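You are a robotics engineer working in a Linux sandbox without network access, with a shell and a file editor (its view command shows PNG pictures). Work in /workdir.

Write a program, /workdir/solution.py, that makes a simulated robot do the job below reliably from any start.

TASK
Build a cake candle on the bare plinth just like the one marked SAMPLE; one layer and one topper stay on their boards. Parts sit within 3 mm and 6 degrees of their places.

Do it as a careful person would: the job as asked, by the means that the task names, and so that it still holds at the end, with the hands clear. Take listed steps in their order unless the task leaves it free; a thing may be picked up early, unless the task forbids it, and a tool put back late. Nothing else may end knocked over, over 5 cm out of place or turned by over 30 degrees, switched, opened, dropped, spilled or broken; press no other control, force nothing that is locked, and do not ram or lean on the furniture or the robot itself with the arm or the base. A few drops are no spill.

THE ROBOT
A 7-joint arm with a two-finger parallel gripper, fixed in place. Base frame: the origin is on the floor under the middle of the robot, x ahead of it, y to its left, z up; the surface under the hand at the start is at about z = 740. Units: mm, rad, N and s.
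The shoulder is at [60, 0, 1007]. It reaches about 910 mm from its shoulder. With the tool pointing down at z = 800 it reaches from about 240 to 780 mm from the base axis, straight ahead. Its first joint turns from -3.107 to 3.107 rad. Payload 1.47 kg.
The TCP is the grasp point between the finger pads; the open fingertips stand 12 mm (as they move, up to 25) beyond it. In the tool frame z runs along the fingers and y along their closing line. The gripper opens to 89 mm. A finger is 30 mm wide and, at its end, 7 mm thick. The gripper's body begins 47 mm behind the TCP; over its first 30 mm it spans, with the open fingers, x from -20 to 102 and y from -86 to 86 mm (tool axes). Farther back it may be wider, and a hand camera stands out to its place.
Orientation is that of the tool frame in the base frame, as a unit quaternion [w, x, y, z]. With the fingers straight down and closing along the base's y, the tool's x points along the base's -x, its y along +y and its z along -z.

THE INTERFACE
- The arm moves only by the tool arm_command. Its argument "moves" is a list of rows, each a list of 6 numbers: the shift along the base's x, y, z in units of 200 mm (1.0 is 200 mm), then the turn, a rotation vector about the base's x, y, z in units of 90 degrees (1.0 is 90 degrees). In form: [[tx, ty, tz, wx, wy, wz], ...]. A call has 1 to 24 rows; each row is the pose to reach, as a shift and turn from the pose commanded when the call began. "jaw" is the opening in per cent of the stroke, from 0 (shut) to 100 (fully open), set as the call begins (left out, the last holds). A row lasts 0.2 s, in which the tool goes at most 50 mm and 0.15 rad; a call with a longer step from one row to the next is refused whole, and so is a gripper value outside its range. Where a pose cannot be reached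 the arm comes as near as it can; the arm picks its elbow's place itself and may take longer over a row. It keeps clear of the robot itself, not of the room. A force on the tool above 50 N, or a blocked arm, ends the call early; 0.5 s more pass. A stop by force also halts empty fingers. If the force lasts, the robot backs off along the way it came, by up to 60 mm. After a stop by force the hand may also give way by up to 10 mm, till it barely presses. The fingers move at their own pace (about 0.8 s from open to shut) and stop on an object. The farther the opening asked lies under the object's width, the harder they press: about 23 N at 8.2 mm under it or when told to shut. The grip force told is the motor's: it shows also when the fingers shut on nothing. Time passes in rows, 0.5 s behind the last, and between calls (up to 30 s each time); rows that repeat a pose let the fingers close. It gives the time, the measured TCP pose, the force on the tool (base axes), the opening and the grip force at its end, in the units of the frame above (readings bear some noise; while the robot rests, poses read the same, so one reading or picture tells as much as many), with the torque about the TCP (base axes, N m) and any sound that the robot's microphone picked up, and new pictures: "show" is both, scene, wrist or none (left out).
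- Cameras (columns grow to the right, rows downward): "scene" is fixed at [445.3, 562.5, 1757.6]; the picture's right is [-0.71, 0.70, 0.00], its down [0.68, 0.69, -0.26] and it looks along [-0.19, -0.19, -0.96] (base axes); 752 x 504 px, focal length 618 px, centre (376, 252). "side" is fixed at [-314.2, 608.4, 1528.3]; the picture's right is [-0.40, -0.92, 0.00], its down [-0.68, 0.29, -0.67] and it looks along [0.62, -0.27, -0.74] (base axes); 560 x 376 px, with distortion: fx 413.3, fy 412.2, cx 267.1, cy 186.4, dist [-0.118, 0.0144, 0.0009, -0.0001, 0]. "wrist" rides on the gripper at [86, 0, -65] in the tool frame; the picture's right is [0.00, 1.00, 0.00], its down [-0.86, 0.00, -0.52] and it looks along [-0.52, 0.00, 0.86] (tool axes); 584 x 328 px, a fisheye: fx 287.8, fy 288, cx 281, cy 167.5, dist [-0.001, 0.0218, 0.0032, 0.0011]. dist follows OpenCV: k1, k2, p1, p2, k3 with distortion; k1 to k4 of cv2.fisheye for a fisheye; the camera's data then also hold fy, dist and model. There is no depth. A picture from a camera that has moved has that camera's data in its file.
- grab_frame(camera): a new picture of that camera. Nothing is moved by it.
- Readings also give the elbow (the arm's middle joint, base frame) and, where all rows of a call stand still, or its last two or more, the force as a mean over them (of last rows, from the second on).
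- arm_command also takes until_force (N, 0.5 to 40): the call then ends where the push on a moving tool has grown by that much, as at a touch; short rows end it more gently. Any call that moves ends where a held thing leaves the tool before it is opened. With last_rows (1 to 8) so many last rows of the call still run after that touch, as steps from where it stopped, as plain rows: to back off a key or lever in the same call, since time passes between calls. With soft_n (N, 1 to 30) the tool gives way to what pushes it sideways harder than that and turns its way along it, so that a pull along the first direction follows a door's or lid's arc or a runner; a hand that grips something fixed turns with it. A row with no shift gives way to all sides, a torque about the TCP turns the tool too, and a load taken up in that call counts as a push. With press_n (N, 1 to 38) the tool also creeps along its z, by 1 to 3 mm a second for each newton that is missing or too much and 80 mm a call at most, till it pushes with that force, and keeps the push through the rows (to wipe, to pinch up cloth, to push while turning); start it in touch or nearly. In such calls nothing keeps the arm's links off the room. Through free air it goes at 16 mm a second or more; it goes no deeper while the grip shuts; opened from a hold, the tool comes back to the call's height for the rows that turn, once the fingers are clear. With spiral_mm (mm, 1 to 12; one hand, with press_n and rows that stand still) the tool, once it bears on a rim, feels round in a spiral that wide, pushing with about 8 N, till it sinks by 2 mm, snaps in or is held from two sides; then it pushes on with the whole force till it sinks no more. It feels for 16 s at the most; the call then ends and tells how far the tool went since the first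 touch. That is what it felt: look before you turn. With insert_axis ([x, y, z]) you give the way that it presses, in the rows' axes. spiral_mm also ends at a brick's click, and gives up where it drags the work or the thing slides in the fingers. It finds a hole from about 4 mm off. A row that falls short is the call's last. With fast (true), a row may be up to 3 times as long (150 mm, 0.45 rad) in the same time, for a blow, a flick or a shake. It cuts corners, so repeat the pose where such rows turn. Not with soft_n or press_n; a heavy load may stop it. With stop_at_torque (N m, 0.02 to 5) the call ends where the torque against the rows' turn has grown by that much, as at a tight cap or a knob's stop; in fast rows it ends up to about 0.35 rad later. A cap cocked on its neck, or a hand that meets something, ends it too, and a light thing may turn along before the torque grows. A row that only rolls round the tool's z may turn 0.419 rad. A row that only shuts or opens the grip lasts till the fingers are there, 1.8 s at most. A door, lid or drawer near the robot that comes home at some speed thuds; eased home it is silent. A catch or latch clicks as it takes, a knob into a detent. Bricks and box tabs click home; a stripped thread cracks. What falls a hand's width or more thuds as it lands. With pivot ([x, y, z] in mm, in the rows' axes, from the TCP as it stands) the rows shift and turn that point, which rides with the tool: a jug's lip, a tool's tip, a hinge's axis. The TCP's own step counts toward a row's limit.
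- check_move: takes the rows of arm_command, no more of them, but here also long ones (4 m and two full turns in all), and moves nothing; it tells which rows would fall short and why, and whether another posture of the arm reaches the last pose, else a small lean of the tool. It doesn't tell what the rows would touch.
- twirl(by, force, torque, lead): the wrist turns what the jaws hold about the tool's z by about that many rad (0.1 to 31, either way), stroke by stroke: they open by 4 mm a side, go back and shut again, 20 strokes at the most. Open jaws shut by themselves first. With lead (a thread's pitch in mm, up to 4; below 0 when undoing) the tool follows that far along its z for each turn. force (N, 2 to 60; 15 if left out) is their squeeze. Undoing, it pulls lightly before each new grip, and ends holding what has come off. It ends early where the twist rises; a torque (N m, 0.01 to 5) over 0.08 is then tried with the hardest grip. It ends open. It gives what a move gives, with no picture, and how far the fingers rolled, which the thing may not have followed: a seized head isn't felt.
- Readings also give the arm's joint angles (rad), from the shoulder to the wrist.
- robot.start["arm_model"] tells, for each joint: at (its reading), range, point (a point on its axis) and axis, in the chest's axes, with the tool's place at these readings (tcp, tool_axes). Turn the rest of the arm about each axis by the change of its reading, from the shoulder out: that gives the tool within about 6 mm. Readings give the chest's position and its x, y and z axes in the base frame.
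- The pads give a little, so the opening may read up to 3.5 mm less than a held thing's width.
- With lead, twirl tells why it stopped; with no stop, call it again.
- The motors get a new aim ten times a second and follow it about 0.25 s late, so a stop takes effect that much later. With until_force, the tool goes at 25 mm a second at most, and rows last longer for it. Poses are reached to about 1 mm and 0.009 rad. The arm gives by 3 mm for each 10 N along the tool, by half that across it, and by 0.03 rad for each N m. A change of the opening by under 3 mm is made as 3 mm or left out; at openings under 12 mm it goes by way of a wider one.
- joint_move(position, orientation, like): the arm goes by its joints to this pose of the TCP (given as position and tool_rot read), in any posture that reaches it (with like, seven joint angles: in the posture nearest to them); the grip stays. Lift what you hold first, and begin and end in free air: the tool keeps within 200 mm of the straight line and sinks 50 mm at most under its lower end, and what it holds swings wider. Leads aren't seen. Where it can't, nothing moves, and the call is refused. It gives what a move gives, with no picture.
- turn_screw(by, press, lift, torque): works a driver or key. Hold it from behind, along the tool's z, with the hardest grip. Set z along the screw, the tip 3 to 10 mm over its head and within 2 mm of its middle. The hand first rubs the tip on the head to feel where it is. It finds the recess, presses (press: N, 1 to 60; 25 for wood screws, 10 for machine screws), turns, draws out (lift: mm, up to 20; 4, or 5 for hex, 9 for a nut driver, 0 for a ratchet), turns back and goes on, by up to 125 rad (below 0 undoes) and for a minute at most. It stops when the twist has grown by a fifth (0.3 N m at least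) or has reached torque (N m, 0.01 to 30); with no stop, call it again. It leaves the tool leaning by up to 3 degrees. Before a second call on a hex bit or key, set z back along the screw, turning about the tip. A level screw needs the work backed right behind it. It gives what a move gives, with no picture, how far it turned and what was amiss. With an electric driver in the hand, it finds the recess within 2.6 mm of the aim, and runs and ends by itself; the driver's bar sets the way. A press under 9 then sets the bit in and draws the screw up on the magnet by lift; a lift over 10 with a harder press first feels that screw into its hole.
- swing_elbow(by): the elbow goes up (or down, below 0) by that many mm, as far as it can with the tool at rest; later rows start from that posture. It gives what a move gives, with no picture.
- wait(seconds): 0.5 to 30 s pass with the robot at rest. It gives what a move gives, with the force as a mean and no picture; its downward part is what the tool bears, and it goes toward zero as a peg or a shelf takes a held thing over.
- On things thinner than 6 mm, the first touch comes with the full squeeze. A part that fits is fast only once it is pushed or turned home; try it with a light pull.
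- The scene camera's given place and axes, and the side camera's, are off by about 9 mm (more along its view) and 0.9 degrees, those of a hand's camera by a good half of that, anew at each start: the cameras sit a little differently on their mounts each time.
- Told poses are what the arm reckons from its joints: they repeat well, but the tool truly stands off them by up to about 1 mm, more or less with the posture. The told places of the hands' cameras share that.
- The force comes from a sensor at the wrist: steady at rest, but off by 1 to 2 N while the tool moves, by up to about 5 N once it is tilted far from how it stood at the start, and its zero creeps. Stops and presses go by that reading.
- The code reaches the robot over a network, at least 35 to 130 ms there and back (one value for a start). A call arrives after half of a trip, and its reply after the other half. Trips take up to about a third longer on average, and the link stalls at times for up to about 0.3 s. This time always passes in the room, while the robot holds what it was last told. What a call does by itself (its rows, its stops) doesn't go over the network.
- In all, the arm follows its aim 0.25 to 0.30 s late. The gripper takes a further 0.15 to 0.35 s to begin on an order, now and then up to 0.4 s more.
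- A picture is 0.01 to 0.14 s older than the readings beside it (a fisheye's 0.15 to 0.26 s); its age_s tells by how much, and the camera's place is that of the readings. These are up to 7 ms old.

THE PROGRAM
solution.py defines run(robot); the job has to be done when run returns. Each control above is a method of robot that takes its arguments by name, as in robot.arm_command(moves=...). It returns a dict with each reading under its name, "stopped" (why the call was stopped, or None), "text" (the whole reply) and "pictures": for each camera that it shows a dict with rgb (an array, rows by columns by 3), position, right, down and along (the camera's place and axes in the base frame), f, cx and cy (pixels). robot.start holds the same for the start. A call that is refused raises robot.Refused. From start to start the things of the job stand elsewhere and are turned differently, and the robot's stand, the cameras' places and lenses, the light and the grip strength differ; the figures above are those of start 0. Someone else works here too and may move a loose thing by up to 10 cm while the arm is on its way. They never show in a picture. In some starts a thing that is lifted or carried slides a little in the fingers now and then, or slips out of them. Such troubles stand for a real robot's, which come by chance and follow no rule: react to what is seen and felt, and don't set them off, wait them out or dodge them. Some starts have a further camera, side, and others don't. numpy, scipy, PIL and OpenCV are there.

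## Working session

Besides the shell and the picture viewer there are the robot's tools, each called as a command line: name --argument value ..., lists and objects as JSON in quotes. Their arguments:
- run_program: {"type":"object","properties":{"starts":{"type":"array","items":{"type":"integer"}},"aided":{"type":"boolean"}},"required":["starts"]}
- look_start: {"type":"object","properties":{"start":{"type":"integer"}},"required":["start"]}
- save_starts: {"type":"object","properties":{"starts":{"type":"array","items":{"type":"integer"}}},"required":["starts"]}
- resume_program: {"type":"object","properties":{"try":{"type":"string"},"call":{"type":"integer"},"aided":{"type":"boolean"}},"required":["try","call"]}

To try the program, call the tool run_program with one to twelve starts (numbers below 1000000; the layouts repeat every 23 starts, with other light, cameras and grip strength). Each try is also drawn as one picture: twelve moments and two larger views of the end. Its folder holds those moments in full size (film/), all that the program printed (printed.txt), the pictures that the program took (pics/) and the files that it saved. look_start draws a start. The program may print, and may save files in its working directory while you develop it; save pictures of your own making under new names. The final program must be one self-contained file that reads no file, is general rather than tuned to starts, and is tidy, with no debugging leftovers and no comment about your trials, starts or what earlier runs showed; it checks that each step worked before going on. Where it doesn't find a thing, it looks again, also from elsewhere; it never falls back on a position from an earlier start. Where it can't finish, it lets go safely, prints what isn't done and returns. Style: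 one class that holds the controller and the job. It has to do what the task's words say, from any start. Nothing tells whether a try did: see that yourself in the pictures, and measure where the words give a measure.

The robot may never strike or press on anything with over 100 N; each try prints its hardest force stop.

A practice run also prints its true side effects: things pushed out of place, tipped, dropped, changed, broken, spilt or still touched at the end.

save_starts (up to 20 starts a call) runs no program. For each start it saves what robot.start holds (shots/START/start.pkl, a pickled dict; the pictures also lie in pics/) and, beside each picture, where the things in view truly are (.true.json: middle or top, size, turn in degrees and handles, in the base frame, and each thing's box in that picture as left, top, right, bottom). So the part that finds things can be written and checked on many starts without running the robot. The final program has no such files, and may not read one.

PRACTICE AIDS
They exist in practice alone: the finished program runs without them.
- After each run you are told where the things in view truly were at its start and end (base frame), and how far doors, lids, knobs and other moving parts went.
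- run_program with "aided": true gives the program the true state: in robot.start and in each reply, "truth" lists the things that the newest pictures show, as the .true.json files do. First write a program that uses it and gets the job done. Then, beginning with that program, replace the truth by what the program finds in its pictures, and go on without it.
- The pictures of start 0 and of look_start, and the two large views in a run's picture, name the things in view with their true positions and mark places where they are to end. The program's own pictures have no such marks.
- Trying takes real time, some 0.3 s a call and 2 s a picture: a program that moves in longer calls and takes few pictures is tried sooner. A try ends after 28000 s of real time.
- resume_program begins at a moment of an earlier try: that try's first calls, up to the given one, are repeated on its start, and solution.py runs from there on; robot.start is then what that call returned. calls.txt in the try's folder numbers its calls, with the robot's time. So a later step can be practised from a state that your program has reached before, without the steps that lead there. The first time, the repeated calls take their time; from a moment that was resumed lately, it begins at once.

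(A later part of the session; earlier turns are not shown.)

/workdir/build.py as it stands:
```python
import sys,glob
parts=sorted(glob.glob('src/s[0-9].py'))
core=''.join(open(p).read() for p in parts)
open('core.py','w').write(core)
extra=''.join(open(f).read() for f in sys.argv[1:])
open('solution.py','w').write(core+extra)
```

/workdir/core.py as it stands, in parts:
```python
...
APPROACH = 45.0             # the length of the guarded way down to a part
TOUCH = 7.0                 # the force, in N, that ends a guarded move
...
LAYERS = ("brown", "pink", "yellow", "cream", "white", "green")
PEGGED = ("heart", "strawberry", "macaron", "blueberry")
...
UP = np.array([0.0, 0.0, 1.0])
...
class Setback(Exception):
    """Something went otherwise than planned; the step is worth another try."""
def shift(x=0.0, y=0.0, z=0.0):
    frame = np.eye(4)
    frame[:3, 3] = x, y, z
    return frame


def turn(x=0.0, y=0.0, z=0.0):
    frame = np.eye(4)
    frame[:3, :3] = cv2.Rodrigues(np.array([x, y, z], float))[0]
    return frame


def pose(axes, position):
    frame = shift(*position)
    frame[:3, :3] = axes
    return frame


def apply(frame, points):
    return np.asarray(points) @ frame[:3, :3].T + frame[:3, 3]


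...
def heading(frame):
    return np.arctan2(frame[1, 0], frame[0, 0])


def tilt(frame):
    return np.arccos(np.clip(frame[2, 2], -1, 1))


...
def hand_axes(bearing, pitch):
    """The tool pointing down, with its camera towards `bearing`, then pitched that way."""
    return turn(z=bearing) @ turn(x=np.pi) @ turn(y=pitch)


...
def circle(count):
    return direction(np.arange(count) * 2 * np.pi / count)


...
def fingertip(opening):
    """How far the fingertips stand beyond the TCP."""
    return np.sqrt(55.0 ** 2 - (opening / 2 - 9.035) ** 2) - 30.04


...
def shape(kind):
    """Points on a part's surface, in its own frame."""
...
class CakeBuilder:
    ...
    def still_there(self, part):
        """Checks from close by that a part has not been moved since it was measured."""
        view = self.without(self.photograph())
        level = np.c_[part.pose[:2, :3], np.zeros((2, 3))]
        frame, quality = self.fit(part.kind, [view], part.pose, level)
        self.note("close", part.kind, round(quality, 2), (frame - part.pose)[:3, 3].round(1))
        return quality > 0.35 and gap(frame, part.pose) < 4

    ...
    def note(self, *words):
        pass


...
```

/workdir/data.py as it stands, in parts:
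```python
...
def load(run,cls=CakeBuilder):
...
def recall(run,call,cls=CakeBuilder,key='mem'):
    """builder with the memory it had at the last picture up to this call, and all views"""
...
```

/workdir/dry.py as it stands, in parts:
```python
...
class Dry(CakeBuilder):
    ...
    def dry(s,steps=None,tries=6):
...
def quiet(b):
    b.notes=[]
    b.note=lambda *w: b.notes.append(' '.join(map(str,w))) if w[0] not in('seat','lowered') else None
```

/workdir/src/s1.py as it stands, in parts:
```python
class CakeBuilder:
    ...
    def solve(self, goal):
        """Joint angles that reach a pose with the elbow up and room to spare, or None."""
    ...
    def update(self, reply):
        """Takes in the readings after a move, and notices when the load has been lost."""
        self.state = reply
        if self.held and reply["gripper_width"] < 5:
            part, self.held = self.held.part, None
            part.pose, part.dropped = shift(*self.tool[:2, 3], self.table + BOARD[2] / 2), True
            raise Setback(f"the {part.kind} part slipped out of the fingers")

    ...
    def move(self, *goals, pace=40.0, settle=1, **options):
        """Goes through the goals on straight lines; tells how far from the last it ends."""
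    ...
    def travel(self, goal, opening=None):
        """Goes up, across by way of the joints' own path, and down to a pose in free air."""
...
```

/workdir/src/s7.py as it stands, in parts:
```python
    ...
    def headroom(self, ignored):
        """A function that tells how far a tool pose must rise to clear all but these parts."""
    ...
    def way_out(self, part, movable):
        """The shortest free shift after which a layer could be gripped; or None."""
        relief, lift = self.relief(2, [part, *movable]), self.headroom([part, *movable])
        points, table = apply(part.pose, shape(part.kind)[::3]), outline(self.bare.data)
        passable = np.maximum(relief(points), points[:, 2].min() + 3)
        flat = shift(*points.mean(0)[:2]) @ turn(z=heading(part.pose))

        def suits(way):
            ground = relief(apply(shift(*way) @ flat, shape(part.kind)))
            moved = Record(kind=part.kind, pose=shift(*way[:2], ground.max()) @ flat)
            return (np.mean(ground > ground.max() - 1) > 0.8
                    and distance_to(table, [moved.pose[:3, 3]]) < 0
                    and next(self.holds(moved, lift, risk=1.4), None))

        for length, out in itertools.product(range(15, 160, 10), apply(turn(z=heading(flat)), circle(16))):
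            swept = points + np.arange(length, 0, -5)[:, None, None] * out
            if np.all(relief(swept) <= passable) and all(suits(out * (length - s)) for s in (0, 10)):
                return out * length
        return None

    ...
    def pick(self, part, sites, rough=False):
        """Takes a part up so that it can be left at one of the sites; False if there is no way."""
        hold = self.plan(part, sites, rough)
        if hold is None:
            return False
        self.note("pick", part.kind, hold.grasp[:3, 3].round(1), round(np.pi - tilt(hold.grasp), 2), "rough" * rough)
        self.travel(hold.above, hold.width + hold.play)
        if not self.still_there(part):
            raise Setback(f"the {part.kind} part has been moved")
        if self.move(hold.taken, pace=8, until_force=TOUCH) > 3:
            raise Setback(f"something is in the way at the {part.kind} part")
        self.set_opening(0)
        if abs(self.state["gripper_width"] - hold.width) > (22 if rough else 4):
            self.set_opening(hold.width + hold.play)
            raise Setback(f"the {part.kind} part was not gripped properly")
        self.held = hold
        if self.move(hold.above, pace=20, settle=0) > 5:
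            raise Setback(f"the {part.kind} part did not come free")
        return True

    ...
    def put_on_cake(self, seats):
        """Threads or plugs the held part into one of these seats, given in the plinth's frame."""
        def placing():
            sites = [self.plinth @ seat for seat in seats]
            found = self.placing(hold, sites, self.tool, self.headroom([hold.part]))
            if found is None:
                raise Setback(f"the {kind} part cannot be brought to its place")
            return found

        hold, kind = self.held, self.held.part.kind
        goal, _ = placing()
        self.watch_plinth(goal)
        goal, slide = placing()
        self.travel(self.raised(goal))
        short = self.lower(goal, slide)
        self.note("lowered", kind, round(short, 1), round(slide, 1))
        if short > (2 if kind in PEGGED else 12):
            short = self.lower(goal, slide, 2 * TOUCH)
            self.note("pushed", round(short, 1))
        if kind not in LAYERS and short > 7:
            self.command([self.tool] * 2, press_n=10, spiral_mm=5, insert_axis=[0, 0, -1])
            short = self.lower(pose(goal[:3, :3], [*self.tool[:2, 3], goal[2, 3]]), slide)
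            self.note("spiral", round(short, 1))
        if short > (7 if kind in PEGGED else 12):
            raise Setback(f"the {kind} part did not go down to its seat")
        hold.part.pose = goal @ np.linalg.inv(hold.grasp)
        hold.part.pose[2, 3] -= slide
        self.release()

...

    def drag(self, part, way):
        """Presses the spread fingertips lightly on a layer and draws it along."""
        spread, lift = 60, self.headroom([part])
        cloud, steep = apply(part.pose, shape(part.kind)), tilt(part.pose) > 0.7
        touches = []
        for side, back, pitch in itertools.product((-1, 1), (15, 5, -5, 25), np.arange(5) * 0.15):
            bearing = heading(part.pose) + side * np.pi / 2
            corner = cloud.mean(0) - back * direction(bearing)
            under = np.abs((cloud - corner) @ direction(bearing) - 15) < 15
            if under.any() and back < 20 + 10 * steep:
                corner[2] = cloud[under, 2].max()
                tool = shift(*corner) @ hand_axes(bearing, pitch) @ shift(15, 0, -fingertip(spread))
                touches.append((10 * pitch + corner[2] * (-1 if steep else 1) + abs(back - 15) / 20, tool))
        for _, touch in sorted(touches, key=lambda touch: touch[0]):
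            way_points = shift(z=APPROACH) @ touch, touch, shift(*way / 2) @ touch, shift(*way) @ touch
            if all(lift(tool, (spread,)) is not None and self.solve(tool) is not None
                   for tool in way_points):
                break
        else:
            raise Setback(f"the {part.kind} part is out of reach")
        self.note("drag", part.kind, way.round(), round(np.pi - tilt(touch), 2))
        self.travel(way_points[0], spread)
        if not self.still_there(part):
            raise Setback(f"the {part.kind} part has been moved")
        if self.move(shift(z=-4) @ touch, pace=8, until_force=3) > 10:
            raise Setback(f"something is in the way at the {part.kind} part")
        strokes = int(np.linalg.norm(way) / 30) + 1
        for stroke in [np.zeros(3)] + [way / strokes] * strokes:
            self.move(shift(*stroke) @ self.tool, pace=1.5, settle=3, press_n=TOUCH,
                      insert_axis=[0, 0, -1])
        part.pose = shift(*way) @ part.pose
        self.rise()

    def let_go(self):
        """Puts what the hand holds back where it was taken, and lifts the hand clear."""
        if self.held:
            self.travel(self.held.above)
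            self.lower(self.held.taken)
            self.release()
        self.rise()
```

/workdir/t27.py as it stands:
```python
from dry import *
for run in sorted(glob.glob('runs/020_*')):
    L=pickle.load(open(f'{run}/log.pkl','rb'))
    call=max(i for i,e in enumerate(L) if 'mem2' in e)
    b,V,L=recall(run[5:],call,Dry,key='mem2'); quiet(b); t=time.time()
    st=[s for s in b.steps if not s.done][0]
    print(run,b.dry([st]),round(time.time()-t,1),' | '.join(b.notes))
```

```bash
cd /workdir && cat lg.py; grep -v "measured\|close\| plinth (" runs/021_start211/notes.txt | cut -c1-140; grep -n "drag" runs/021_*/notes.txt
```

```text
import pickle,sys,numpy as np,glob
L=pickle.load(open(glob.glob('runs/*'+sys.argv[1]+'/log.pkl')[-1],'rb'))
for a in sys.argv[2:]:
    lo,hi=(map(int,a.split('-')) if '-' in a else (int(a),int(a)))
    for i in range(lo,min(hi+1,len(L))):
        e=L[i]; r=e['reply']; k={n:(len(v) if n=='moves' else v) for n,v in e['args'].items()}
        extra=[l for l in r.get('text','').split('\n') if l and l.split(':')[0] not in('time','position','tool_rot','contact_force','moment','gripper_width','grasp_force','joint angles','elbow','chest position','chest axes') and not l.startswith('joints allow') and 'picture' not in l]
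        print(i,e['call'][:5],k,r.get('position',''),r.get('contact_force',''),r.get('gripper_width',''),np.round(r.get('joint angles',[]),1).tolist(),e.get('refused',''),*[x[:260] for x in extra])
  46 seat brown [99.1, -226.8, -4.0, 82.0]
  50 pick cream [-0.0, 0.0, 24.1] 0.0 
  56 aside cream [400.0, 380.0, 765.0] 0.0
  66 seat brown [98.9, -227.0, -4.0, 82.0]
  66 drag brown [-43.0, -14.0, 0.0] 0.15
  79 seat brown [66.1, -225.2, -4.0, 87.3]
  79 pick brown [0.0, 0.0, 24.1] 0.0 
  90 lowered brown 0.4 19.9
  96 seat brown [0.0, -0.2, 0.0, 0.1]
 100 seat pink [-59.4, -248.6, -16.0, 82.1]
 100 pick pink [0.0, 0.0, 24.1] 0.0 
 111 lowered pink 0.2 7.9
 117 seat pink [0.8, 0.6, 0.0, 0.4]
 121 seat yellow [-158.1, 262.6, -28.0, 89.2]
 121 pick yellow [0.0, 0.0, 24.1] 0.0 
 132 lowered yellow 0.5 0.0
 139 seat yellow [0.7, 0.4, 0.0, 0.1]
 143 seat cream [-154.7, -68.7, -52.0, 87.3]
 143 pick cream [0.0, 0.0, 24.1] 0.0 
 154 lowered cream 0.4 0.0
 160 seat cream [0.3, -0.7, 0.0, 1.0]
 164 seat white [-79.5, 262.9, -52.0, 89.0]
 164 pick white [45.0, 0.0, 24.1] 0.0 
 175 seat white [-80.3, 232.6, -50.6, 89.5]
 175 drag white [-8.0, -13.0, 0.0] 0.15
 187 seat white [-85.6, 232.0, -52.0, 88.5]
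 187 pick white [0.0, 0.0, 24.1] 0.0 
 199 seat white [-86.9, 252.5, -52.0, 89.2]
 199 pick white [-15.0, 0.0, 24.1] 0.0 
 235 seat white [-94.4, 239.5, -52.0, 89.3]
 235 pick white [0.0, 0.0, 24.1] 0.0 
 246 lowered white 0.1 0.0
 252 seat white [0.7, 0.2, 0.0, 0.2]
 256 seat heart [-133.0, -205.6, -64.0, 83.2]
 256 pick heart [-0.0, -0.0, 27.9] 0.0 
 267 lowered heart 0.1 0.0
 273 seat heart [0.1, -0.8, 0.0, 0.3]
 277 seat strawberry [-278.3, 311.9, -64.0, 2.9]
 277 pick strawberry [0.2, -0.8, 29.0] 0.2 
 290 lowered strawberry 0.1 0.0
 296 seat strawberry [-0.4, -0.7, 0.0, 2.9]
 300 seat macaron [-64.8, -310.3, -64.0, 2.9]
 300 pick macaron [0.0, 0.0, 29.4] 0.0 
 311 seat macaron [-70.1, -307.0, -64.0, 2.9]
 311 pick macaron [0.0, 0.0, 29.4] 0.0 
 322 lowered macaron 7.6 0.0
 323 pushed 6.5
 354 seat macaron [-2.4, 2.9, 10.8, 90.0]
 354 pick macaron [4.1, 15.4, 24.7] 1.0 
 363 lowered macaron 0.3 2.8
 369 seat macaron [0.3, 0.6, 0.0, 3.1]
 373 seat swirl [-99.3, -258.9, -64.0, 3.1]
 373 pick swirl [0.0, 0.0, 26.4] 0.0 
 384 seat swirl [-99.2, -258.2, -64.0, 3.1]
 384 pick swirl [0.0, 0.0, 26.4] 0.0 
 395 lowered swirl -0.1 0.0
 401 seat swirl [0.3, -0.1, 0.0, 3.1]
 405 seat swirl [-250.8, 261.0, -64.0, 3.1]
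 405 pick swirl [0.0, 0.0, 26.4] 0.0 
 416 lowered swirl 2.7 0.0
 423 seat swirl [0.3, 0.5, 0.0, 2.9]
runs/021_start211/notes.txt:15:  66 drag brown [-43.0, -14.0, 0.0] 0.15
runs/021_start211/notes.txt:74: 175 drag white [-8.0, -13.0, 0.0] 0.15
runs/021_start218/notes.txt:12:  66 drag brown [-78.0, -35.0, 0.0] 0.3
runs/021_start219/notes.txt:12: 159 drag brown [-90.0, -32.0, 0.0] 0.45
runs/021_start227/notes.txt:47: 130 drag white [-36.0, -54.0, 0.0] 0.3
runs/021_start227/notes.txt:55: 144 drag white [-7.0, -34.0, 0.0] 0.15
```

```bash
cd /workdir && python3 lg.py 021_start211 66-75 164-186 187-200 | cut -c1-330; python3 lg.py 021_start227 130-152 | cut -c1-300
```

```text
66 grab_ {'camera': 'wrist'}    []  taken
67 arm_c {'moves': 6, 'jaw': 67.41573033707866} [697.0, 384.1, 880.4] [0.5, 0.2, 0.1] 60.0 [0.5, 1.1, 0.1, 0.7, -0.1, 1.2, -0.2]  mean force: [-0.07, 0.18, 0.14]
68 arm_c {'moves': 4} [697.0, 382.9, 832.9] [0.1, 0.2, 0.0] 60.0 [0.5, 1.1, 0.1, 0.8, -0.1, 1.1, -0.2]  mean force: [0.33, 0.38, -0.18]
69 grab_ {'camera': 'wrist'}    []  taken
70 arm_c {'moves': 8, 'until_force': 3} [697.1, 383.2, 787.6] [0.2, 0.4, 0.8] 60.0 [0.5, 1.1, 0.1, 0.9, -0.1, 1.0, -0.2]  stopped in row 8: the force on the tool changed by as much as was asked; the commanded pose now lies on the row's line, as far along as the tool got
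71 arm_c {'moves': 4, 'press_n': 7.0, 'insert_axis': [0, 0, -1]} [697.8, 383.8, 787.4] [-2.1, -1.2, 7.1] 60.4 [0.5, 1.1, 0.1, 0.8, -0.1, 1.0, -0.2]  mean force: [-1.68, -0.93, 5.4]
72 arm_c {'moves': 19, 'press_n': 7.0, 'insert_axis': [0, 0, -1]} [678.6, 377.3, 787.3] [2.9, 1.2, 7.4] 60.8 [0.5, 1.0, 0.1, 1.1, -0.1, 0.9, -0.2]  mean force: [2.85, 1.21, 7.39]
73 arm_c {'moves': 19, 'press_n': 7.0, 'insert_axis': [0, 0, -1]} [659.1, 369.9, 787.1] [3.5, 0.9, 7.3] 60.4 [0.5, 0.9, 0.1, 1.3, -0.1, 0.8, -0.1]  mean force: [3.45, 1.1, 7.23]
74 arm_c {'moves': 3} [654.1, 369.2, 872.7] [0.1, 0.4, 0.0] 60.0 [0.5, 0.8, 0.1, 1.2, -0.1, 1.0, -0.1] 
75 arm_c {'moves': 1} [654.8, 368.5, 882.3] [0.2, 0.3, -0.1] 60.0 [0.5, 0.8, 0.1, 1.2, -0.1, 1.0, -0.1] 
164 grab_ {'camera': 'wrist'}    []  taken
165 arm_c {'moves': 11, 'jaw': np.float64(71.91011235955057)} [308.7, 662.4, 878.9] [0.5, 0.2, 0.0] 64.0 [1.1, 1.1, 0.4, 0.7, -0.3, 1.4, -0.9]  mean force: [0.52, -0.33, 0.22]
166 arm_c {'moves': 4} [307.5, 662.6, 822.2] [0.3, -0.1, 0.0] 64.0 [1.1, 1.1, 0.3, 0.8, -0.3, 1.3, -0.8]  mean force: [0.38, 0.19, -0.36]
167 grab_ {'camera': 'wrist'}    []  taken
168 arm_c {'moves': 7, 'until_force': 7.0} [308.4, 661.8, 777.0] [0.4, -0.3, 0.3] 64.0 [1.1, 1.1, 0.3, 0.8, -0.3, 1.2, -0.8] 
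169 arm_c {'moves': 3, 'jaw': 0.0} [308.2, 661.8, 777.1] [0.3, -0.1, 0.2] 50.0 [1.1, 1.1, 0.3, 0.8, -0.3, 1.2, -0.8]  mean force: [0.28, -0.08, 0.2]
170 arm_c {'moves': 3} [308.9, 663.6, 823.1] [1.0, -0.1, 0.3] 38.0 [1.1, 1.1, 0.3, 0.8, -0.3, 1.3, -0.8]  stopped in row 3: the held thing left the tool; the commanded pose is now the measured one
171 arm_c {'moves': 2} [306.7, 659.2, 879.0] [0.3, 0.0, -0.1] 0.0 [1.1, 1.0, 0.4, 0.8, -0.3, 1.4, -0.8] 
172 arm_c {'moves': 11, 'jaw': 100.0} [336.0, 638.9, 888.5] [0.5, 0.0, -0.2] 88.8 [1.0, 0.7, 0.2, 1.4, -0.2, 0.8, 0.1]  mean force: [0.4, 0.11, -0.18]
173 grab_ {'camera': 'wrist'}    []  taken
174 arm_c {'moves': 6, 'jaw': 100.0} [235.1, 565.1, 883.1] [0.4, 0.2, -0.2] 88.8 [1.0, 0.3, 0.3, 2.1, -0.2, 0.4, 0.1]  mean force: [0.14, -0.04, -0.02]
175 grab_ {'camera': 'wrist'}    []  taken
176 arm_c {'moves': 9, 'jaw': 67.41573033707866} [313.7, 684.0, 880.6] [0.3, -0.1, -0.1] 60.0 [1.2, 1.0, 0.1, 0.8, -0.2, 1.2, 0.7]  mean force: [0.5, 0.06, 0.07]
177 arm_c {'moves': 4} [313.1, 684.2, 836.4] [0.5, 0.0, -0.1] 60.0 [1.2, 1.0, 0.1, 0.9, -0.2, 1.1, 0.7]  mean force: [0.49, 0.18, -0.15]
178 grab_ {'camera': 'wrist'}    []  taken
179 arm_c {'moves': 8, 'until_force': 3} [314.3, 684.1, 787.6] [0.5, 0.0, 0.2] 60.0 [1.2, 1.1, 0.1, 0.9, -0.2, 1.0, 0.7] 
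180 arm_c {'moves': 4, 'press_n': 7.0, 'insert_axis': [0, 0, -1]} [314.1, 685.1, 787.4] [0.0, -1.0, 7.0] 60.4 [1.2, 1.1, 0.1, 0.9, -0.2, 1.0, 0.7]  mean force: [-0.42, -1.47, 5.43]
181 arm_c {'moves': 13, 'press_n': 7.0, 'insert_axis': [0, 0, -1]} [308.2, 675.1, 787.3] [2.6, 3.2, 6.8] 60.8 [1.2, 1.0, 0.1, 1.1, -0.2, 0.9, 0.7]  mean force: [2.57, 3.23, 6.85]
182 arm_c {'moves': 3} [306.0, 672.7, 874.4] [0.8, 0.3, 0.8] 60.0 [1.2, 0.9, 0.1, 1.0, -0.2, 1.1, 0.7] 
183 arm_c {'moves': 1} [305.6, 671.7, 879.7] [0.4, 0.2, -0.5] 60.0 [1.2, 0.9, 0.1, 1.0, -0.2, 1.1, 0.7] 
184 arm_c {'moves': 8, 'jaw': 100.0} [322.0, 644.4, 895.9] [0.4, 0.3, -0.1] 88.8 [1.0, 0.7, 0.2, 1.4, -0.2, 0.8, 0.1]  mean force: [0.45, 0.02, -0.1]
185 grab_ {'camera': 'wrist'}    []  taken
186 arm_c {'moves': 6, 'jaw': 100.0} [222.3, 566.5, 887.4] [0.4, 0.2, -0.2] 88.8 [1.0, 0.3, 0.3, 2.1, -0.2, 0.4, 0.1]  mean force: [0.16, -0.1, -0.18]
187 grab_ {'camera': 'wrist'}    []  taken
188 arm_c {'moves': 11, 'jaw': np.float64(71.91011235955057)} [292.3, 666.6, 879.2] [0.5, 0.0, 0.2] 64.0 [1.1, 1.1, 0.4, 0.7, -0.3, 1.4, -0.8]  mean force: [0.57, -0.14, 0.23]
189 arm_c {'moves': 4} [295.8, 670.5, 822.0] [0.6, 0.0, -0.1] 64.0 [1.1, 1.1, 0.4, 0.8, -0.3, 1.3, -0.8]  mean force: [0.65, 0.3, -0.24]
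190 grab_ {'camera': 'wrist'}    []  taken
191 arm_c {'moves': 7, 'until_force': 7.0} [294.8, 670.6, 776.6] [0.4, 0.1, 0.4] 64.0 [1.1, 1.2, 0.4, 0.8, -0.4, 1.2, -0.8] 
192 arm_c {'moves': 3, 'jaw': 0.0} [294.9, 670.6, 776.8] [0.1, -0.3, 0.7] 50.0 [1.1, 1.2, 0.4, 0.8, -0.4, 1.2, -0.8]  mean force: [0.3, 0.04, 0.24]
193 arm_c {'moves': 3} [294.7, 670.2, 822.2] [0.6, -0.2, -0.3] 49.6 [1.1, 1.1, 0.4, 0.8, -0.3, 1.3, -0.8] 
194 arm_c {'moves': 2} [295.6, 670.3, 831.4] [1.0, 0.0, 0.5] 9.6 [1.1, 1.1, 0.4, 0.8, -0.3, 1.3, -0.8]  stopped in row 1: the held thing left the tool; the commanded pose is now the measured one
195 arm_c {'moves': 2} [293.7, 666.0, 879.0] [0.7, -0.2, -0.5] 0.0 [1.1, 1.1, 0.4, 0.7, -0.3, 1.4, -0.8] 
196 arm_c {'moves': 12, 'jaw': 100.0} [220.1, 650.6, 883.1] [0.2, 0.1, -0.1] 88.4 [1.1, 0.5, 0.3, 1.8, -0.3, 0.4, 0.2]  mean force: [0.37, 0.03, 0.0]
197 grab_ {'camera': 'wrist'}    []  taken
198 arm_c {'moves': 6, 'jaw': 100.0} [331.0, 580.1, 882.8] [0.5, 0.1, -0.2] 88.4 [0.9, 0.4, 0.2, 1.8, -0.2, 0.5, 0.1]  mean force: [0.43, -0.28, -0.18]
199 grab_ {'camera': 'wrist'}    []  taken
200 arm_c {'moves': 12, 'jaw': np.float64(71.91011235955057)} [287.5, 664.8, 878.3] [0.5, -0.1, 0.2] 63.6 [1.1, 1.0, 0.4, 0.8, -0.3, 1.4, -0.8]  mean force: [0.48, -0.12, 0.0]
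130 grab_ {'camera': 'wrist'}    []  taken
131 arm_c {'moves': 7, 'jaw': 67.41573033707866} [223.4, 740.5, 882.0] [1.0, 0.5, 0.5] 60.1 [1.3, 0.9, 0.1, 1.0, -0.2, 1.0, 0.5]  mean force: [0.96, 0.42, 0.43]
132 arm_c {'moves': 4} [222.9, 740.1, 834.7] [0.8, 0.4, 0.1] 60.1 [1.3, 1.0, 0.1, 1.0, -0.2, 0.9, 0.5]  mean force: [0.77, 0.72, -0.04]
133 grab_ {'camera': 'wrist'}    []  taken
134 arm_c {'moves': 8, 'until_force': 3} [223.3, 741.1, 788.7] [1.3, 0.4, 1.0] 60.1 [1.3, 1.1, 0.1, 1.0, -0.3, 0.8, 0.5]  stopped in row 8: the force on the tool changed by as much as was asked; the commanded pose now lies on the row's line, as far along as the tool got
135 arm_c {'moves': 4, 'press_n': 7.0, 'insert_axis': [0, 0, -1]} [222.9, 741.9, 788.4] [-0.3, -2.5, 7.2] 60.5 [1.3, 1.1, 0.1, 1.0, -0.3, 0.8, 0.5]  mean force: [0.28, -1.78, 5.3]
136 arm_c {'moves': 18, 'press_n': 7.0, 'insert_axis': [0, 0, -1]} [213.9, 726.3, 788.7] [3.0, 3.9, 7.2] 60.5 [1.3, 1.0, 0.1, 1.2, -0.3, 0.7, 0.6]  mean force: [3.06, 3.78, 7.17]
137 arm_c {'moves': 18, 'press_n': 7.0, 'insert_axis': [0, 0, -1]} [199.9, 707.4, 786.0] [1.7, 0.6, 6.2] 60.5 [1.4, 0.9, 0.1, 1.3, -0.3, 0.7, 0.6]  mean force: [1.85, 0.81, 5.78]
138 arm_c {'moves': 18, 'press_n': 7.0, 'insert_axis': [0, 0, -1]} [188.1, 689.0, 779.9] [1.4, 0.8, 6.9] 60.5 [1.4, 0.8, 0.1, 1.5, -0.3, 0.6, 0.6]  mean force: [1.55, 1.0, 6.38]
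139 arm_c {'moves': 3} [187.6, 687.2, 877.0] [1.0, 0.6, 1.0] 60.1 [1.3, 0.7, 0.1, 1.4, -0.3, 0.8, 0.6] 
140 arm_c {'moves': 1} [187.4, 686.6, 880.9] [0.7, 0.3, 0.2] 60.1 [1.3, 0.7, 0.1, 1.4, -0.3, 0.8, 0.6] 
141 arm_c {'moves': 6, 'jaw': 100.0} [238.1, 615.8, 885.4] [0.5, 0.3, 0.4] 88.9 [1.1, 0.5, 0.2, 1.8, -0.2, 0.6, 0.1]  mean force: [0.61, 0.09, 0.4]
142 grab_ {'camera': 'wrist'}    []  taken
143 arm_c {'moves': 6, 'jaw': 100.0} [113.4, 639.2, 884.9] [0.7, 0.3, 0.4] 88.9 [1.2, 0.5, 0.3, 1.8, -0.2, 0.6, 0.2]  mean force: [0.26, 0.2, 0.3]
144 grab_ {'camera': 'wrist'}    []  taken
145 arm_c {'moves': 7, 'jaw': 67.41573033707866} [210.9, 720.5, 880.6] [0.6, 0.6, 0.3] 60.1 [1.3, 1.0, 0.1, 0.8, -0.2, 1.2, 0.5]  mean force: [0.83, 0.49, 0.5]
146 arm_c {'moves': 4} [209.5, 720.7, 832.4] [0.0, 0.5, 1.1] 60.1 [1.3, 1.0, 0.1, 0.9, -0.2, 1.1, 0.5]  mean force: [0.48, 0.6, -0.01]
147 grab_ {'camera': 'wrist'}    []  taken
148 arm_c {'moves': 8, 'until_force': 3} [210.4, 720.4, 787.1] [0.8, 0.1, 1.0] 60.1 [1.3, 1.1, 0.1, 0.9, -0.2, 1.0, 0.5]  stopped in row 8: the force on the tool changed by as much as was asked; the commanded pose now lies on the row's line, as far along as the tool got
149 arm_c {'moves': 4, 'press_n': 7.0, 'insert_axis': [0, 0, -1]} [210.1, 721.2, 786.9] [-0.7, -1.4, 7.2] 60.7 [1.3, 1.1, 0.1, 0.9, -0.2, 1.0, 0.5]  mean force: [-0.25, -1.3, 5.44]
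150 arm_c {'moves': 15, 'press_n': 7.0, 'insert_axis': [0, 0, -1]} [208.3, 707.3, 787.0] [1.5, 3.6, 7.5] 60.7 [1.3, 1.0, 0.1, 1.1, -0.2, 0.9, 0.5]  mean force: [1.48, 3.65, 7.15]
151 arm_c {'moves': 15, 'press_n': 7.0, 'insert_axis': [0, 0, -1]} [203.6, 689.8, 785.6] [0.3, 1.6, 7.7] 60.7 [1.3, 0.9, 0.1, 1.2, -0.2, 0.8, 0.5]  mean force: [0.33, 1.88, 6.91]
152 arm_c {'moves': 3} [204.4, 685.9, 872.0] [0.6, 0.5, -0.5] 60.1 [1.3, 0.8, 0.2, 1.2, -0.2, 1.0, 0.5] 
```

```bash
cd /workdir && grep -h -A2 "lowered \(heart\|straw\|maca\|swirl\)" runs/01[1-5]*/notes.txt runs/02*/notes.txt | grep "lowered\|pushed\|spiral" | awk '/lowered/{printf "\n"} {printf "%s %s %s %s | ",$2,$3,$4,$5}' | awk '$3>2' | sort -k2,2 -k3,3n; python3 lg.py 021_start211 311-331 | cut -c1-260; grep -h "pick" runs/013_start165/notes.txt
```

```text
lowered heart 2.1 0.0 | pushed 2.0   | 
lowered heart 6.6 0.0 | pushed 0.2   | 
lowered macaron 2.8 0.0 | pushed 2.6   | 
lowered macaron 6.5 0.0 | pushed -0.1   | 
lowered macaron 7.6 0.0 | pushed 6.5   | 
lowered macaron 8.5 0.0 | spiral -0.0   | 
lowered macaron 8.6 0.0 | pushed 8.3   | spiral -0.6   | 
lowered strawberry 5.6 0.0 | pushed -0.7   | 
lowered strawberry 6.0 0.1 | pushed -0.3   | 
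lowered strawberry 6.7 0.0 | spiral -0.3   | 
lowered strawberry 8.0 0.0 | pushed 6.7   | 
lowered strawberry 8.9 0.0 | pushed 8.7   | spiral 0.0   | 
lowered swirl 2.7 0.0 | 
311 grab_ {'camera': 'wrist'}    []  taken
312 arm_c {'moves': 9, 'jaw': 40.0} [557.4, 198.2, 879.3] [0.4, -0.1, 0.1] 35.2 [0.3, 0.3, 0.1, 1.9, -0.0, 0.9, 0.7]  mean force: [0.27, 0.04, 0.06]
313 arm_c {'moves': 4} [556.6, 197.9, 827.1] [0.2, -0.1, 0.0] 35.2 [0.3, 0.4, 0.1, 2.0, -0.0, 0.8, 0.7]  mean force: [0.49, 0.05, -0.08]
314 grab_ {'camera': 'wrist'}    []  taken
315 arm_c {'moves': 7, 'until_force': 7.0} [556.6, 197.8, 781.8] [0.2, 0.1, 0.2] 35.2 [0.3, 0.5, 0.1, 2.0, -0.0, 0.7, 0.7] 
316 arm_c {'moves': 3, 'jaw': 0.0} [556.6, 197.9, 782.0] [0.3, 0.4, 0.5] 22.8 [0.3, 0.5, 0.1, 2.0, -0.0, 0.7, 0.7]  mean force: [0.29, 0.24, 0.32]
317 arm_c {'moves': 3} [557.3, 197.7, 827.3] [0.3, -0.2, -0.3] 22.0 [0.3, 0.4, 0.1, 2.0, -0.0, 0.8, 0.7] 
318 arm_c {'moves': 2} [556.9, 197.6, 892.5] [0.3, -0.2, 0.0] 22.0 [0.3, 0.3, 0.1, 1.9, -0.0, 1.0, 0.7] 
319 arm_c {'moves': 8} [455.0, 378.9, 892.3] [0.4, -0.3, -0.1] 22.0 [0.6, 0.3, 0.2, 1.8, -0.1, 1.0, 0.8]  mean force: [0.24, 0.12, -0.03]
320 grab_ {'camera': 'wrist'}    []  taken
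321 arm_c {'moves': 5} [449.6, 493.1, 892.5] [0.3, -0.2, 0.0] 22.0 [0.7, 0.6, 0.2, 1.4, -0.2, 1.1, 0.9]  mean force: [0.5, 0.2, -0.12]
322 arm_c {'moves': 8, 'until_force': 7.0} [449.8, 493.5, 853.9] [0.2, -0.4, 1.5] 22.0 [0.7, 0.7, 0.2, 1.5, -0.2, 1.0, 0.9]  stopped in row 8: the force on the tool changed by as much as was asked; the commanded pose now lies on the row's line, as far along as
323 arm_c {'moves': 3, 'until_force': 14.0} [450.4, 494.2, 852.8] [-2.0, -3.0, 12.7] 21.6 [0.7, 0.7, 0.2, 1.5, -0.2, 1.0, 0.9] 
324 arm_c {'moves': 3, 'jaw': 32.13483146067416} [450.5, 494.2, 853.7] [0.3, -0.1, 0.3] 28.8 [0.7, 0.7, 0.2, 1.5, -0.2, 1.0, 0.9]  mean force: [0.32, -0.13, 0.4]
325 arm_c {'moves': 1} [449.9, 492.7, 869.5] [0.2, -0.2, 0.4] 28.8 [0.7, 0.6, 0.2, 1.4, -0.2, 1.1, 0.9] 
326 arm_c {'moves': 1} [449.2, 492.4, 878.0] [0.1, -0.3, -0.2] 28.8 [0.7, 0.6, 0.2, 1.4, -0.2, 1.1, 0.9] 
327 arm_c {'moves': 14, 'jaw': 100.0} [407.4, 91.8, 951.0] [0.3, 0.3, 0.0] 88.8 [0.3, -0.7, -0.1, 2.9, -0.1, 0.4, 0.1]  mean force: [0.33, -0.17, -0.33]
328 grab_ {'camera': 'wrist'}    []  taken
329 arm_c {'moves': 7, 'jaw': 100.0} [308.1, 260.0, 950.5] [0.4, 0.4, -0.2] 88.8 [0.8, -0.7, 0.0, 2.9, 0.0, 0.4, -0.0]  mean force: [0.02, 0.81, -0.26]
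330 grab_ {'camera': 'wrist'}    []  taken
331 arm_c {'moves': 8, 'jaw': 100.0} [135.4, 350.9, 950.6] [0.2, -0.1, -0.2] 88.8 [1.3, -0.7, 0.1, 2.9, 0.1, 0.4, -0.1]  mean force: [-0.14, 0.28, -0.11]
  51 pick cream [0.0, 0.0, 24.1] 0.0
  77 pick brown [0.0, 0.0, 24.1] 0.0
  98 pick pink [0.0, 0.0, 24.1] 0.0
 119 pick yellow [0.0, 0.0, 24.1] 0.0
 142 pick cream [0.0, 0.0, 24.1] 0.0
 163 pick white [2.0, 0.0, 26.1] 0.15
 184 pick heart [0.0, 0.0, 27.9] 0.0
 205 pick strawberry [-0.8, 0.0, 29.0] 0.2
 226 pick macaron [0.0, 0.0, 29.4] 0.0
 247 pick swirl [0.0, 0.0, 26.4] 0.0
 268 pick swirl [0.0, 0.0, 26.4] 0.0
```

```bash
cd /workdir && python3 - <<'E'
import pickle,glob,numpy as np
for r in sorted(glob.glob('runs/013_*')+glob.glob('runs/021_*')):
    L=pickle.load(open(r+'/log.pkl','rb'))
    F=[e['reply']['grasp_force'] for e in L if e['args'].get('jaw')==0]
    out=[]; t0=0
    for i,e in enumerate(L):
        if e['args'].get('jaw')==0: t0=e['reply']['time']; w=e['reply']['gripper_width']
        if 'left the tool' in (e['reply'].get('stopped') or ''): out.append((i,round(e['reply']['time']-t0,1),w,e['reply']['gripper_width']))
    print(r,np.median(F),out)
E
python3 lg.py 021_start211 200-210 301-308 374-381| cut -c1-230
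```

```text
runs/013_start162 27.8 []
runs/013_start165 27.7 []
runs/013_start169 27.95 []
runs/013_start170 27.4 [(141, 7.6, 49.9, 0.0)]
runs/013_start178 27.7 [(86, 2.5, 50.0, 39.1), (167, 1.3, 50.0, 39.1)]
runs/013_start181 27.9 []
runs/021_start211 28.0 [(170, 1.5, 50.0, 38.0), (194, 1.9, 50.0, 9.6), (206, 2.6, 50.0, 35.2), (307, 2.6, 22.0, 0.0), (380, 2.4, 21.6, 0.0)]
runs/021_start218 27.8 []
runs/021_start219 25.0 []
runs/021_start227 27.799999999999997 []
200 arm_c {'moves': 12, 'jaw': np.float64(71.91011235955057)} [287.5, 664.8, 878.3] [0.5, -0.1, 0.2] 63.6 [1.1, 1.0, 0.4, 0.8, -0.3, 1.4, -0.8]  mean force: [0.48, -0.12, 0.0]
201 arm_c {'moves': 4} [290.6, 674.4, 822.4] [0.4, -0.1, 0.0] 63.6 [1.1, 1.1, 0.4, 0.7, -0.3, 1.3, -0.8]  mean force: [0.53, 0.23, -0.22]
202 grab_ {'camera': 'wrist'}    []  taken
203 arm_c {'moves': 7, 'until_force': 7.0} [290.3, 674.2, 776.4] [0.6, -0.5, -0.1] 63.6 [1.1, 1.2, 0.4, 0.8, -0.3, 1.2, -0.8] 
204 arm_c {'moves': 3, 'jaw': 0.0} [291.0, 674.2, 777.0] [0.3, 0.3, 0.0] 50.0 [1.1, 1.2, 0.4, 0.8, -0.3, 1.2, -0.8]  mean force: [0.52, 0.01, 0.07]
205 arm_c {'moves': 3} [290.2, 674.2, 821.6] [0.4, -0.1, -1.0] 50.0 [1.1, 1.1, 0.4, 0.7, -0.3, 1.3, -0.8] 
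206 arm_c {'moves': 2} [287.1, 664.8, 879.9] [0.6, 0.0, 0.1] 35.2 [1.1, 1.0, 0.4, 0.8, -0.3, 1.4, -0.8]  stopped in row 2: the held thing left the tool; the commanded pose is now the measured one
207 arm_c {'moves': 17} [415.3, 606.4, 879.2] [0.4, 0.0, 0.0] 0.0 [1.0, 1.0, 0.1, 0.8, -0.1, 1.4, 0.5]  mean force: [0.55, 0.14, 0.19]
208 arm_c {'moves': 20, 'jaw': 100.0} [406.6, 91.8, 950.0] [0.7, 0.4, -0.3] 88.8 [0.3, -0.7, -0.1, 2.9, -0.2, 0.4, 0.1]  mean force: [0.52, -0.17, -0.31]
209 grab_ {'camera': 'wrist'}    []  taken
210 arm_c {'moves': 7, 'jaw': 100.0} [307.7, 259.1, 951.5] [0.7, 0.2, -0.2] 88.8 [0.8, -0.7, -0.0, 2.9, -0.0, 0.4, 0.0]  mean force: [0.35, 0.57, 0.02]
301 arm_c {'moves': 8, 'jaw': 40.0} [563.2, 198.2, 878.8] [0.1, 0.0, 0.0] 35.2 [0.4, 0.3, -0.0, 1.9, 0.0, 0.9, 0.4]  mean force: [0.37, -0.2, 0.11]
302 arm_c {'moves': 4} [562.9, 198.5, 827.2] [0.1, 0.0, 0.1] 35.2 [0.4, 0.4, -0.0, 1.9, 0.0, 0.8, 0.4]  mean force: [0.54, 0.09, -0.06]
303 grab_ {'camera': 'wrist'}    []  taken
304 arm_c {'moves': 7, 'until_force': 7.0} [563.2, 197.3, 782.3] [0.4, -0.2, 0.2] 35.2 [0.4, 0.5, -0.0, 1.9, 0.0, 0.7, 0.4] 
305 arm_c {'moves': 3, 'jaw': 0.0} [563.2, 197.3, 782.4] [0.3, 0.1, 0.3] 22.0 [0.4, 0.5, -0.0, 1.9, 0.0, 0.7, 0.4]  mean force: [0.31, 0.01, 0.26]
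306 arm_c {'moves': 3} [562.9, 197.8, 827.0] [0.3, 0.2, -0.2] 22.0 [0.4, 0.4, -0.0, 1.9, 0.0, 0.8, 0.4] 
307 arm_c {'moves': 2} [562.9, 198.2, 892.3] [0.3, -0.3, 0.0] 0.0 [0.4, 0.3, -0.0, 1.9, 0.0, 1.0, 0.4]  heard: thud stopped in row 2: the held thing left the tool; the commanded pose is now the measured one
308 arm_c {'moves': 6, 'jaw': 100.0} [567.4, 163.6, 886.7] [0.5, 0.1, 0.0] 88.8 [0.3, 0.2, 0.0, 2.2, -0.0, 0.5, 0.0]  mean force: [0.35, 0.09, -0.11]
374 arm_c {'moves': 6, 'jaw': 40.449438202247194} [528.6, 236.7, 879.2] [0.4, -0.2, -0.1] 35.6 [0.7, 0.3, -0.2, 2.0, 0.1, 0.9, -0.1]  mean force: [0.39, -0.25, 0.01]
375 arm_c {'moves': 4} [529.8, 236.5, 824.1] [0.5, -0.1, 0.2] 35.6 [0.7, 0.4, -0.2, 2.0, 0.1, 0.8, -0.1]  mean force: [0.62, -0.06, -0.16]
376 grab_ {'camera': 'wrist'}    []  taken
377 arm_c {'moves': 7, 'until_force': 7.0} [528.9, 237.4, 779.4] [0.6, -0.1, 0.2] 35.6 [0.6, 0.5, -0.2, 2.0, 0.1, 0.7, -0.1] 
378 arm_c {'moves': 3, 'jaw': 0.0} [529.0, 237.4, 779.4] [0.4, -0.2, 0.1] 21.6 [0.6, 0.5, -0.2, 2.0, 0.1, 0.7, -0.1]  mean force: [0.48, -0.12, 0.09]
379 arm_c {'moves': 3} [529.1, 236.4, 824.6] [0.6, -0.1, 0.1] 21.6 [0.6, 0.4, -0.2, 2.0, 0.1, 0.8, -0.1] 
380 arm_c {'moves': 2} [528.6, 236.8, 879.9] [0.5, 0.1, 0.0] 0.0 [0.6, 0.3, -0.2, 1.9, 0.1, 0.9, -0.1]  stopped in row 2: the held thing left the tool; the commanded pose is now the measured one
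381 arm_c {'moves': 5, 'jaw': 100.0} [535.9, 203.1, 887.0] [0.4, 0.0, 0.0] 88.8 [0.6, 0.1, -0.2, 2.3, 0.0, 0.5, -0.0]  mean force: [0.5, -0.06, 0.09]
```

```bash
cd /workdir && python3 - <<'E'
s=open('src/s7.py').read()
a=s.index("    def drag(self, part, way):"); b=s.index("    def let_go(self):")
s=s[:a]+'''    def drag(self, part, way):
        """Draws a layer along with spread fingertips: set behind it, or else pressed on it."""
        cloud, ahead = apply(part.pose, shape(part.kind)), way / np.linalg.norm(way)
        middle, spread = cloud.mean(0), 20 if abs(ahead @ part.pose[:3, 0]) > 0.7 else 60
        hooks, presses = [], []
        for pitch, side in itertools.product(np.arange(0, 0.75, 0.05), (-1, 1)):
            hand = hand_axes(np.arctan2(*side * ahead[1::-1]), pitch) @ shift(15, 0, -fingertip(spread))
            for behind in range(2, 40, 2):
                corner = middle + ahead * (((cloud - middle) @ ahead).min() - behind)
                hooks.append((behind, shift(*corner[:2], cloud[:, 2].min() + 4) @ hand))
            for back in (15, 5, -5):
                corner = middle - back * side * ahead
                under = np.abs((cloud - corner) @ ahead * side - 15) < 15
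                if under.any():
                    presses.append(shift(*corner[:2], cloud[under, 2].max()) @ hand)
        lift, lift_over = self.headroom([]), self.headroom([part])

        def free(touch):
            stations = shift(z=APPROACH) @ touch, touch, shift(*way / 2) @ touch, shift(*way) @ touch
            return all(lift_over(tool, (spread,)) is not None and self.solve(tool) is not None
                       for tool in stations)

        hook = next((tool for _, tool in hooks
                     if lift(shift(*1.5 * ahead) @ tool, (spread,)) is not None and free(tool)), None)
        touch = hook if hook is not None else next(filter(free, presses), None)
        if touch is None:
            raise Setback(f"the {part.kind} part is out of reach")
        self.note("drag", part.kind, way.round(), round(np.pi - tilt(touch), 2), "hook" * (hook is not None), (touch[:3, 3] - middle).round())
        self.travel(shift(z=APPROACH) @ touch, spread)
        if not self.still_there(part):
            raise Setback(f"the {part.kind} part has been moved")
        if self.move(touch, pace=8, until_force=3) > 5:
            raise Setback(f"something is in the way at the {part.kind} part")
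        if hook is not None:
            self.move(shift(*way + 4 * ahead) @ touch, pace=8, until_force=TOUCH)
        else:
            strokes = int(np.linalg.norm(way) / 30) + 1
            for stroke in [np.zeros(3)] + [way / strokes] * strokes:
                self.move(shift(*stroke) @ self.tool, pace=1.5, settle=3, press_n=TOUCH,
                          insert_axis=[0, 0, -1])
        part.pose = shift(*(self.tool - touch)[:2, 3]) @ part.pose
        self.move(shift(*15 * UP - 3 * ahead) @ self.tool, settle=0)

'''+s[b:]
s=s.replace("apply(turn(z=heading(flat)), circle(16))","apply(turn(z=heading(flat)), circle(4))")
s=s.replace('''        if kind not in LAYERS and short > 7:''','''        if kind not in LAYERS and short > (3.5 if kind in PEGGED else 7):''')
s=s.replace('''        if short > (7 if kind in PEGGED else 12):''','''        if short > (5.5 if kind in PEGGED else 12):''')
s=s.replace('''        self.held = hold
''','''        hold.width, self.held = self.state["gripper_width"], hold
''')
open('src/s7.py','w').write(s)
s=open('src/s1.py').read()
s=s.replace('''reply["gripper_width"] < 5:''','''reply["gripper_width"] < self.held.width - 6:''')
open('src/s1.py','w').write(s)
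E
grep -n "hold.width\|held.width" src/*.py; python3 build.py; python3 t27.py
```

```text
src/s1.py:90:        if self.held and reply["gripper_width"] < self.held.width - 6:
src/s7.py:44:            rise = lift(goal, (hold.width, hold.width + RELEASE_PLAY), slide)
src/s7.py:110:        self.travel(hold.above, hold.width + hold.play)
src/s7.py:116:        if abs(self.state["gripper_width"] - hold.width) > (22 if rough else 4):
src/s7.py:117:            self.set_opening(hold.width + hold.play)
src/s7.py:119:        hold.width, self.held = self.state["gripper_width"], hold
src/s7.py:131:        self.set_opening(hold.width + RELEASE_PLAY)
runs/020_start211 True 4.2 pick cream [-0.  -0.  24.1] 0.0  | aside cream [400. 380. 765.] 0.0 | drag brown [-34. -29.   0.] 0.35 hook [30. 26. 23.] | pick brown [ 0.   0.  24.1] 0.0 
runs/020_start218 True 4.0 pick cream [-0.   0.  24.1] 0.0  | aside cream [640. 140. 765.] 0.0 | drag brown [-78. -35.   0.] 0.3  [-6. -3. 30.] | pick brown [ 0.   0.  24.1] 0.0 
runs/020_start219 True 7.8 pick pink [ 0.   0.  24.1] 0.0  | aside pink [440. 280. 764.] 0.0 | pick cream [-15.   -0.   24.1] 0.0  | aside cream [587. 127. 764.] 0.0 | drag brown [-71. -63.   0.] 0.35  [-6. -5. 31.] | pick brown [ 0.   0.  24.1] 0.0 
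runs/020_start221 True 3.9 pick cream [-0.   0.  24.1] 0.0  | aside cream [460. 200. 764.] 0.0 | drag brown [-56. -32.   0.] 0.4 hook [34. 19. 23.] | pick brown [-0.   0.  24.1] 0.0 
runs/020_start224 True 6.6 pick cream [-0.   0.  24.1] 0.0  | aside cream [700. 140. 765.] 0.0 | drag brown [-62. -59.   0.] 0.3  [-5. -5. 30.] | pick brown [ 0.   0.  24.1] 0.0 
runs/020_start227 True 2.1 drag white [-36. -54.   0.] 0.55 hook [20. 31. 24.] | pick white [ 0.   0.  24.1] 0.0 
```

```bash
cd /workdir && python3 - <<'E'
s=open('src/s7.py').read()
s=s.replace('''        hold.width, self.held = self.state["gripper_width"], hold
''','''        self.held, hold.reading = hold, self.state["gripper_width"]
''')
open('src/s7.py','w').write(s)
s=open('src/s1.py').read()
s=s.replace('self.held.width - 6','self.held.reading - 6')
open('src/s1.py','w').write(s)
E
python3 build.py; cat > t28.py <<'E'
from dry import *
run='020_start218'
L=pickle.load(open(f'runs/{run}/log.pkl','rb'))
call=max(i for i,e in enumerate(L) if 'mem2' in e)
b,V,L=recall(run,call,Dry,key='mem2'); quiet(b)
def drag(part,way):
    cloud, ahead = apply(part.pose, shape(part.kind)), way / np.linalg.norm(way); middle=cloud.mean(0); spread=60
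    lift, lift_over = b.headroom([]), b.headroom([part])
    for pitch in np.arange(0.3,0.85,0.05):
        hand = hand_axes(np.arctan2(*-ahead[1::-1]), pitch) @ shift(15, 0, -fingertip(spread))
        for behind in range(2,40,2):
            corner = middle + ahead * (((cloud - middle) @ ahead).min() - behind); t=shift(*corner[:2], cloud[:, 2].min() + 4) @ hand
            if lift(shift(*1.5*ahead)@t,(60,)) is not None:
                st=shift(z=APPROACH) @ t, t, shift(*way / 2) @ t, shift(*way) @ t
                print(round(pitch,2),behind,[lift_over(x,(60,)) for x in st],[None if b.solve(x) is None else b.solve(x)[5].round(2) for x in st]); break
    raise Setback('x')
b.drag=drag
b.dry()
E
python3 t28.py; grep -h hook runs/01[1-3]*/notes.txt
```

```text
0.3 8 [0.0, 0.0, 0.0, 0.0] [None, None, None, np.float64(0.68)]
0.35 8 [0.0, 0.0, 0.0, 0.0] [None, None, np.float64(0.76), np.float64(0.57)]
0.4 8 [0.0, 0.0, 0.0, 0.0] [None, None, np.float64(0.64), np.float64(0.48)]
0.45 8 [0.0, 0.0, 0.0, 0.0] [None, None, np.float64(0.53), np.float64(0.38)]
0.5 10 [0.0, 0.0, 0.0, 0.0] [None, None, np.float64(0.43), None]
0.55 10 [0.0, 0.0, 0.0, 0.0] [np.float64(0.59), np.float64(0.53), np.float64(0.34), None]
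0.6 10 [0.0, 0.0, 0.0, 0.0] [np.float64(0.47), np.float64(0.41), None, None]
0.65 12 [0.0, 0.0, 0.0, 0.0] [np.float64(0.37), np.float64(0.32), None, None]
0.7 12 [0.0, 0.0, 0.0, 0.0] [None, None, None, None]
0.75 12 [0.0, 0.0, 0.0, 0.0] [None, None, None, None]
0.8 12 [0.0, 0.0, 0.0, 0.0] [None, None, None, None]
  84 hook 0.3 32 40
  85 hook 0.55 34 85
  67 hook 0.3 32 40
  69 hook 0.55 34 85
 130 hook 0.45 34 65
```

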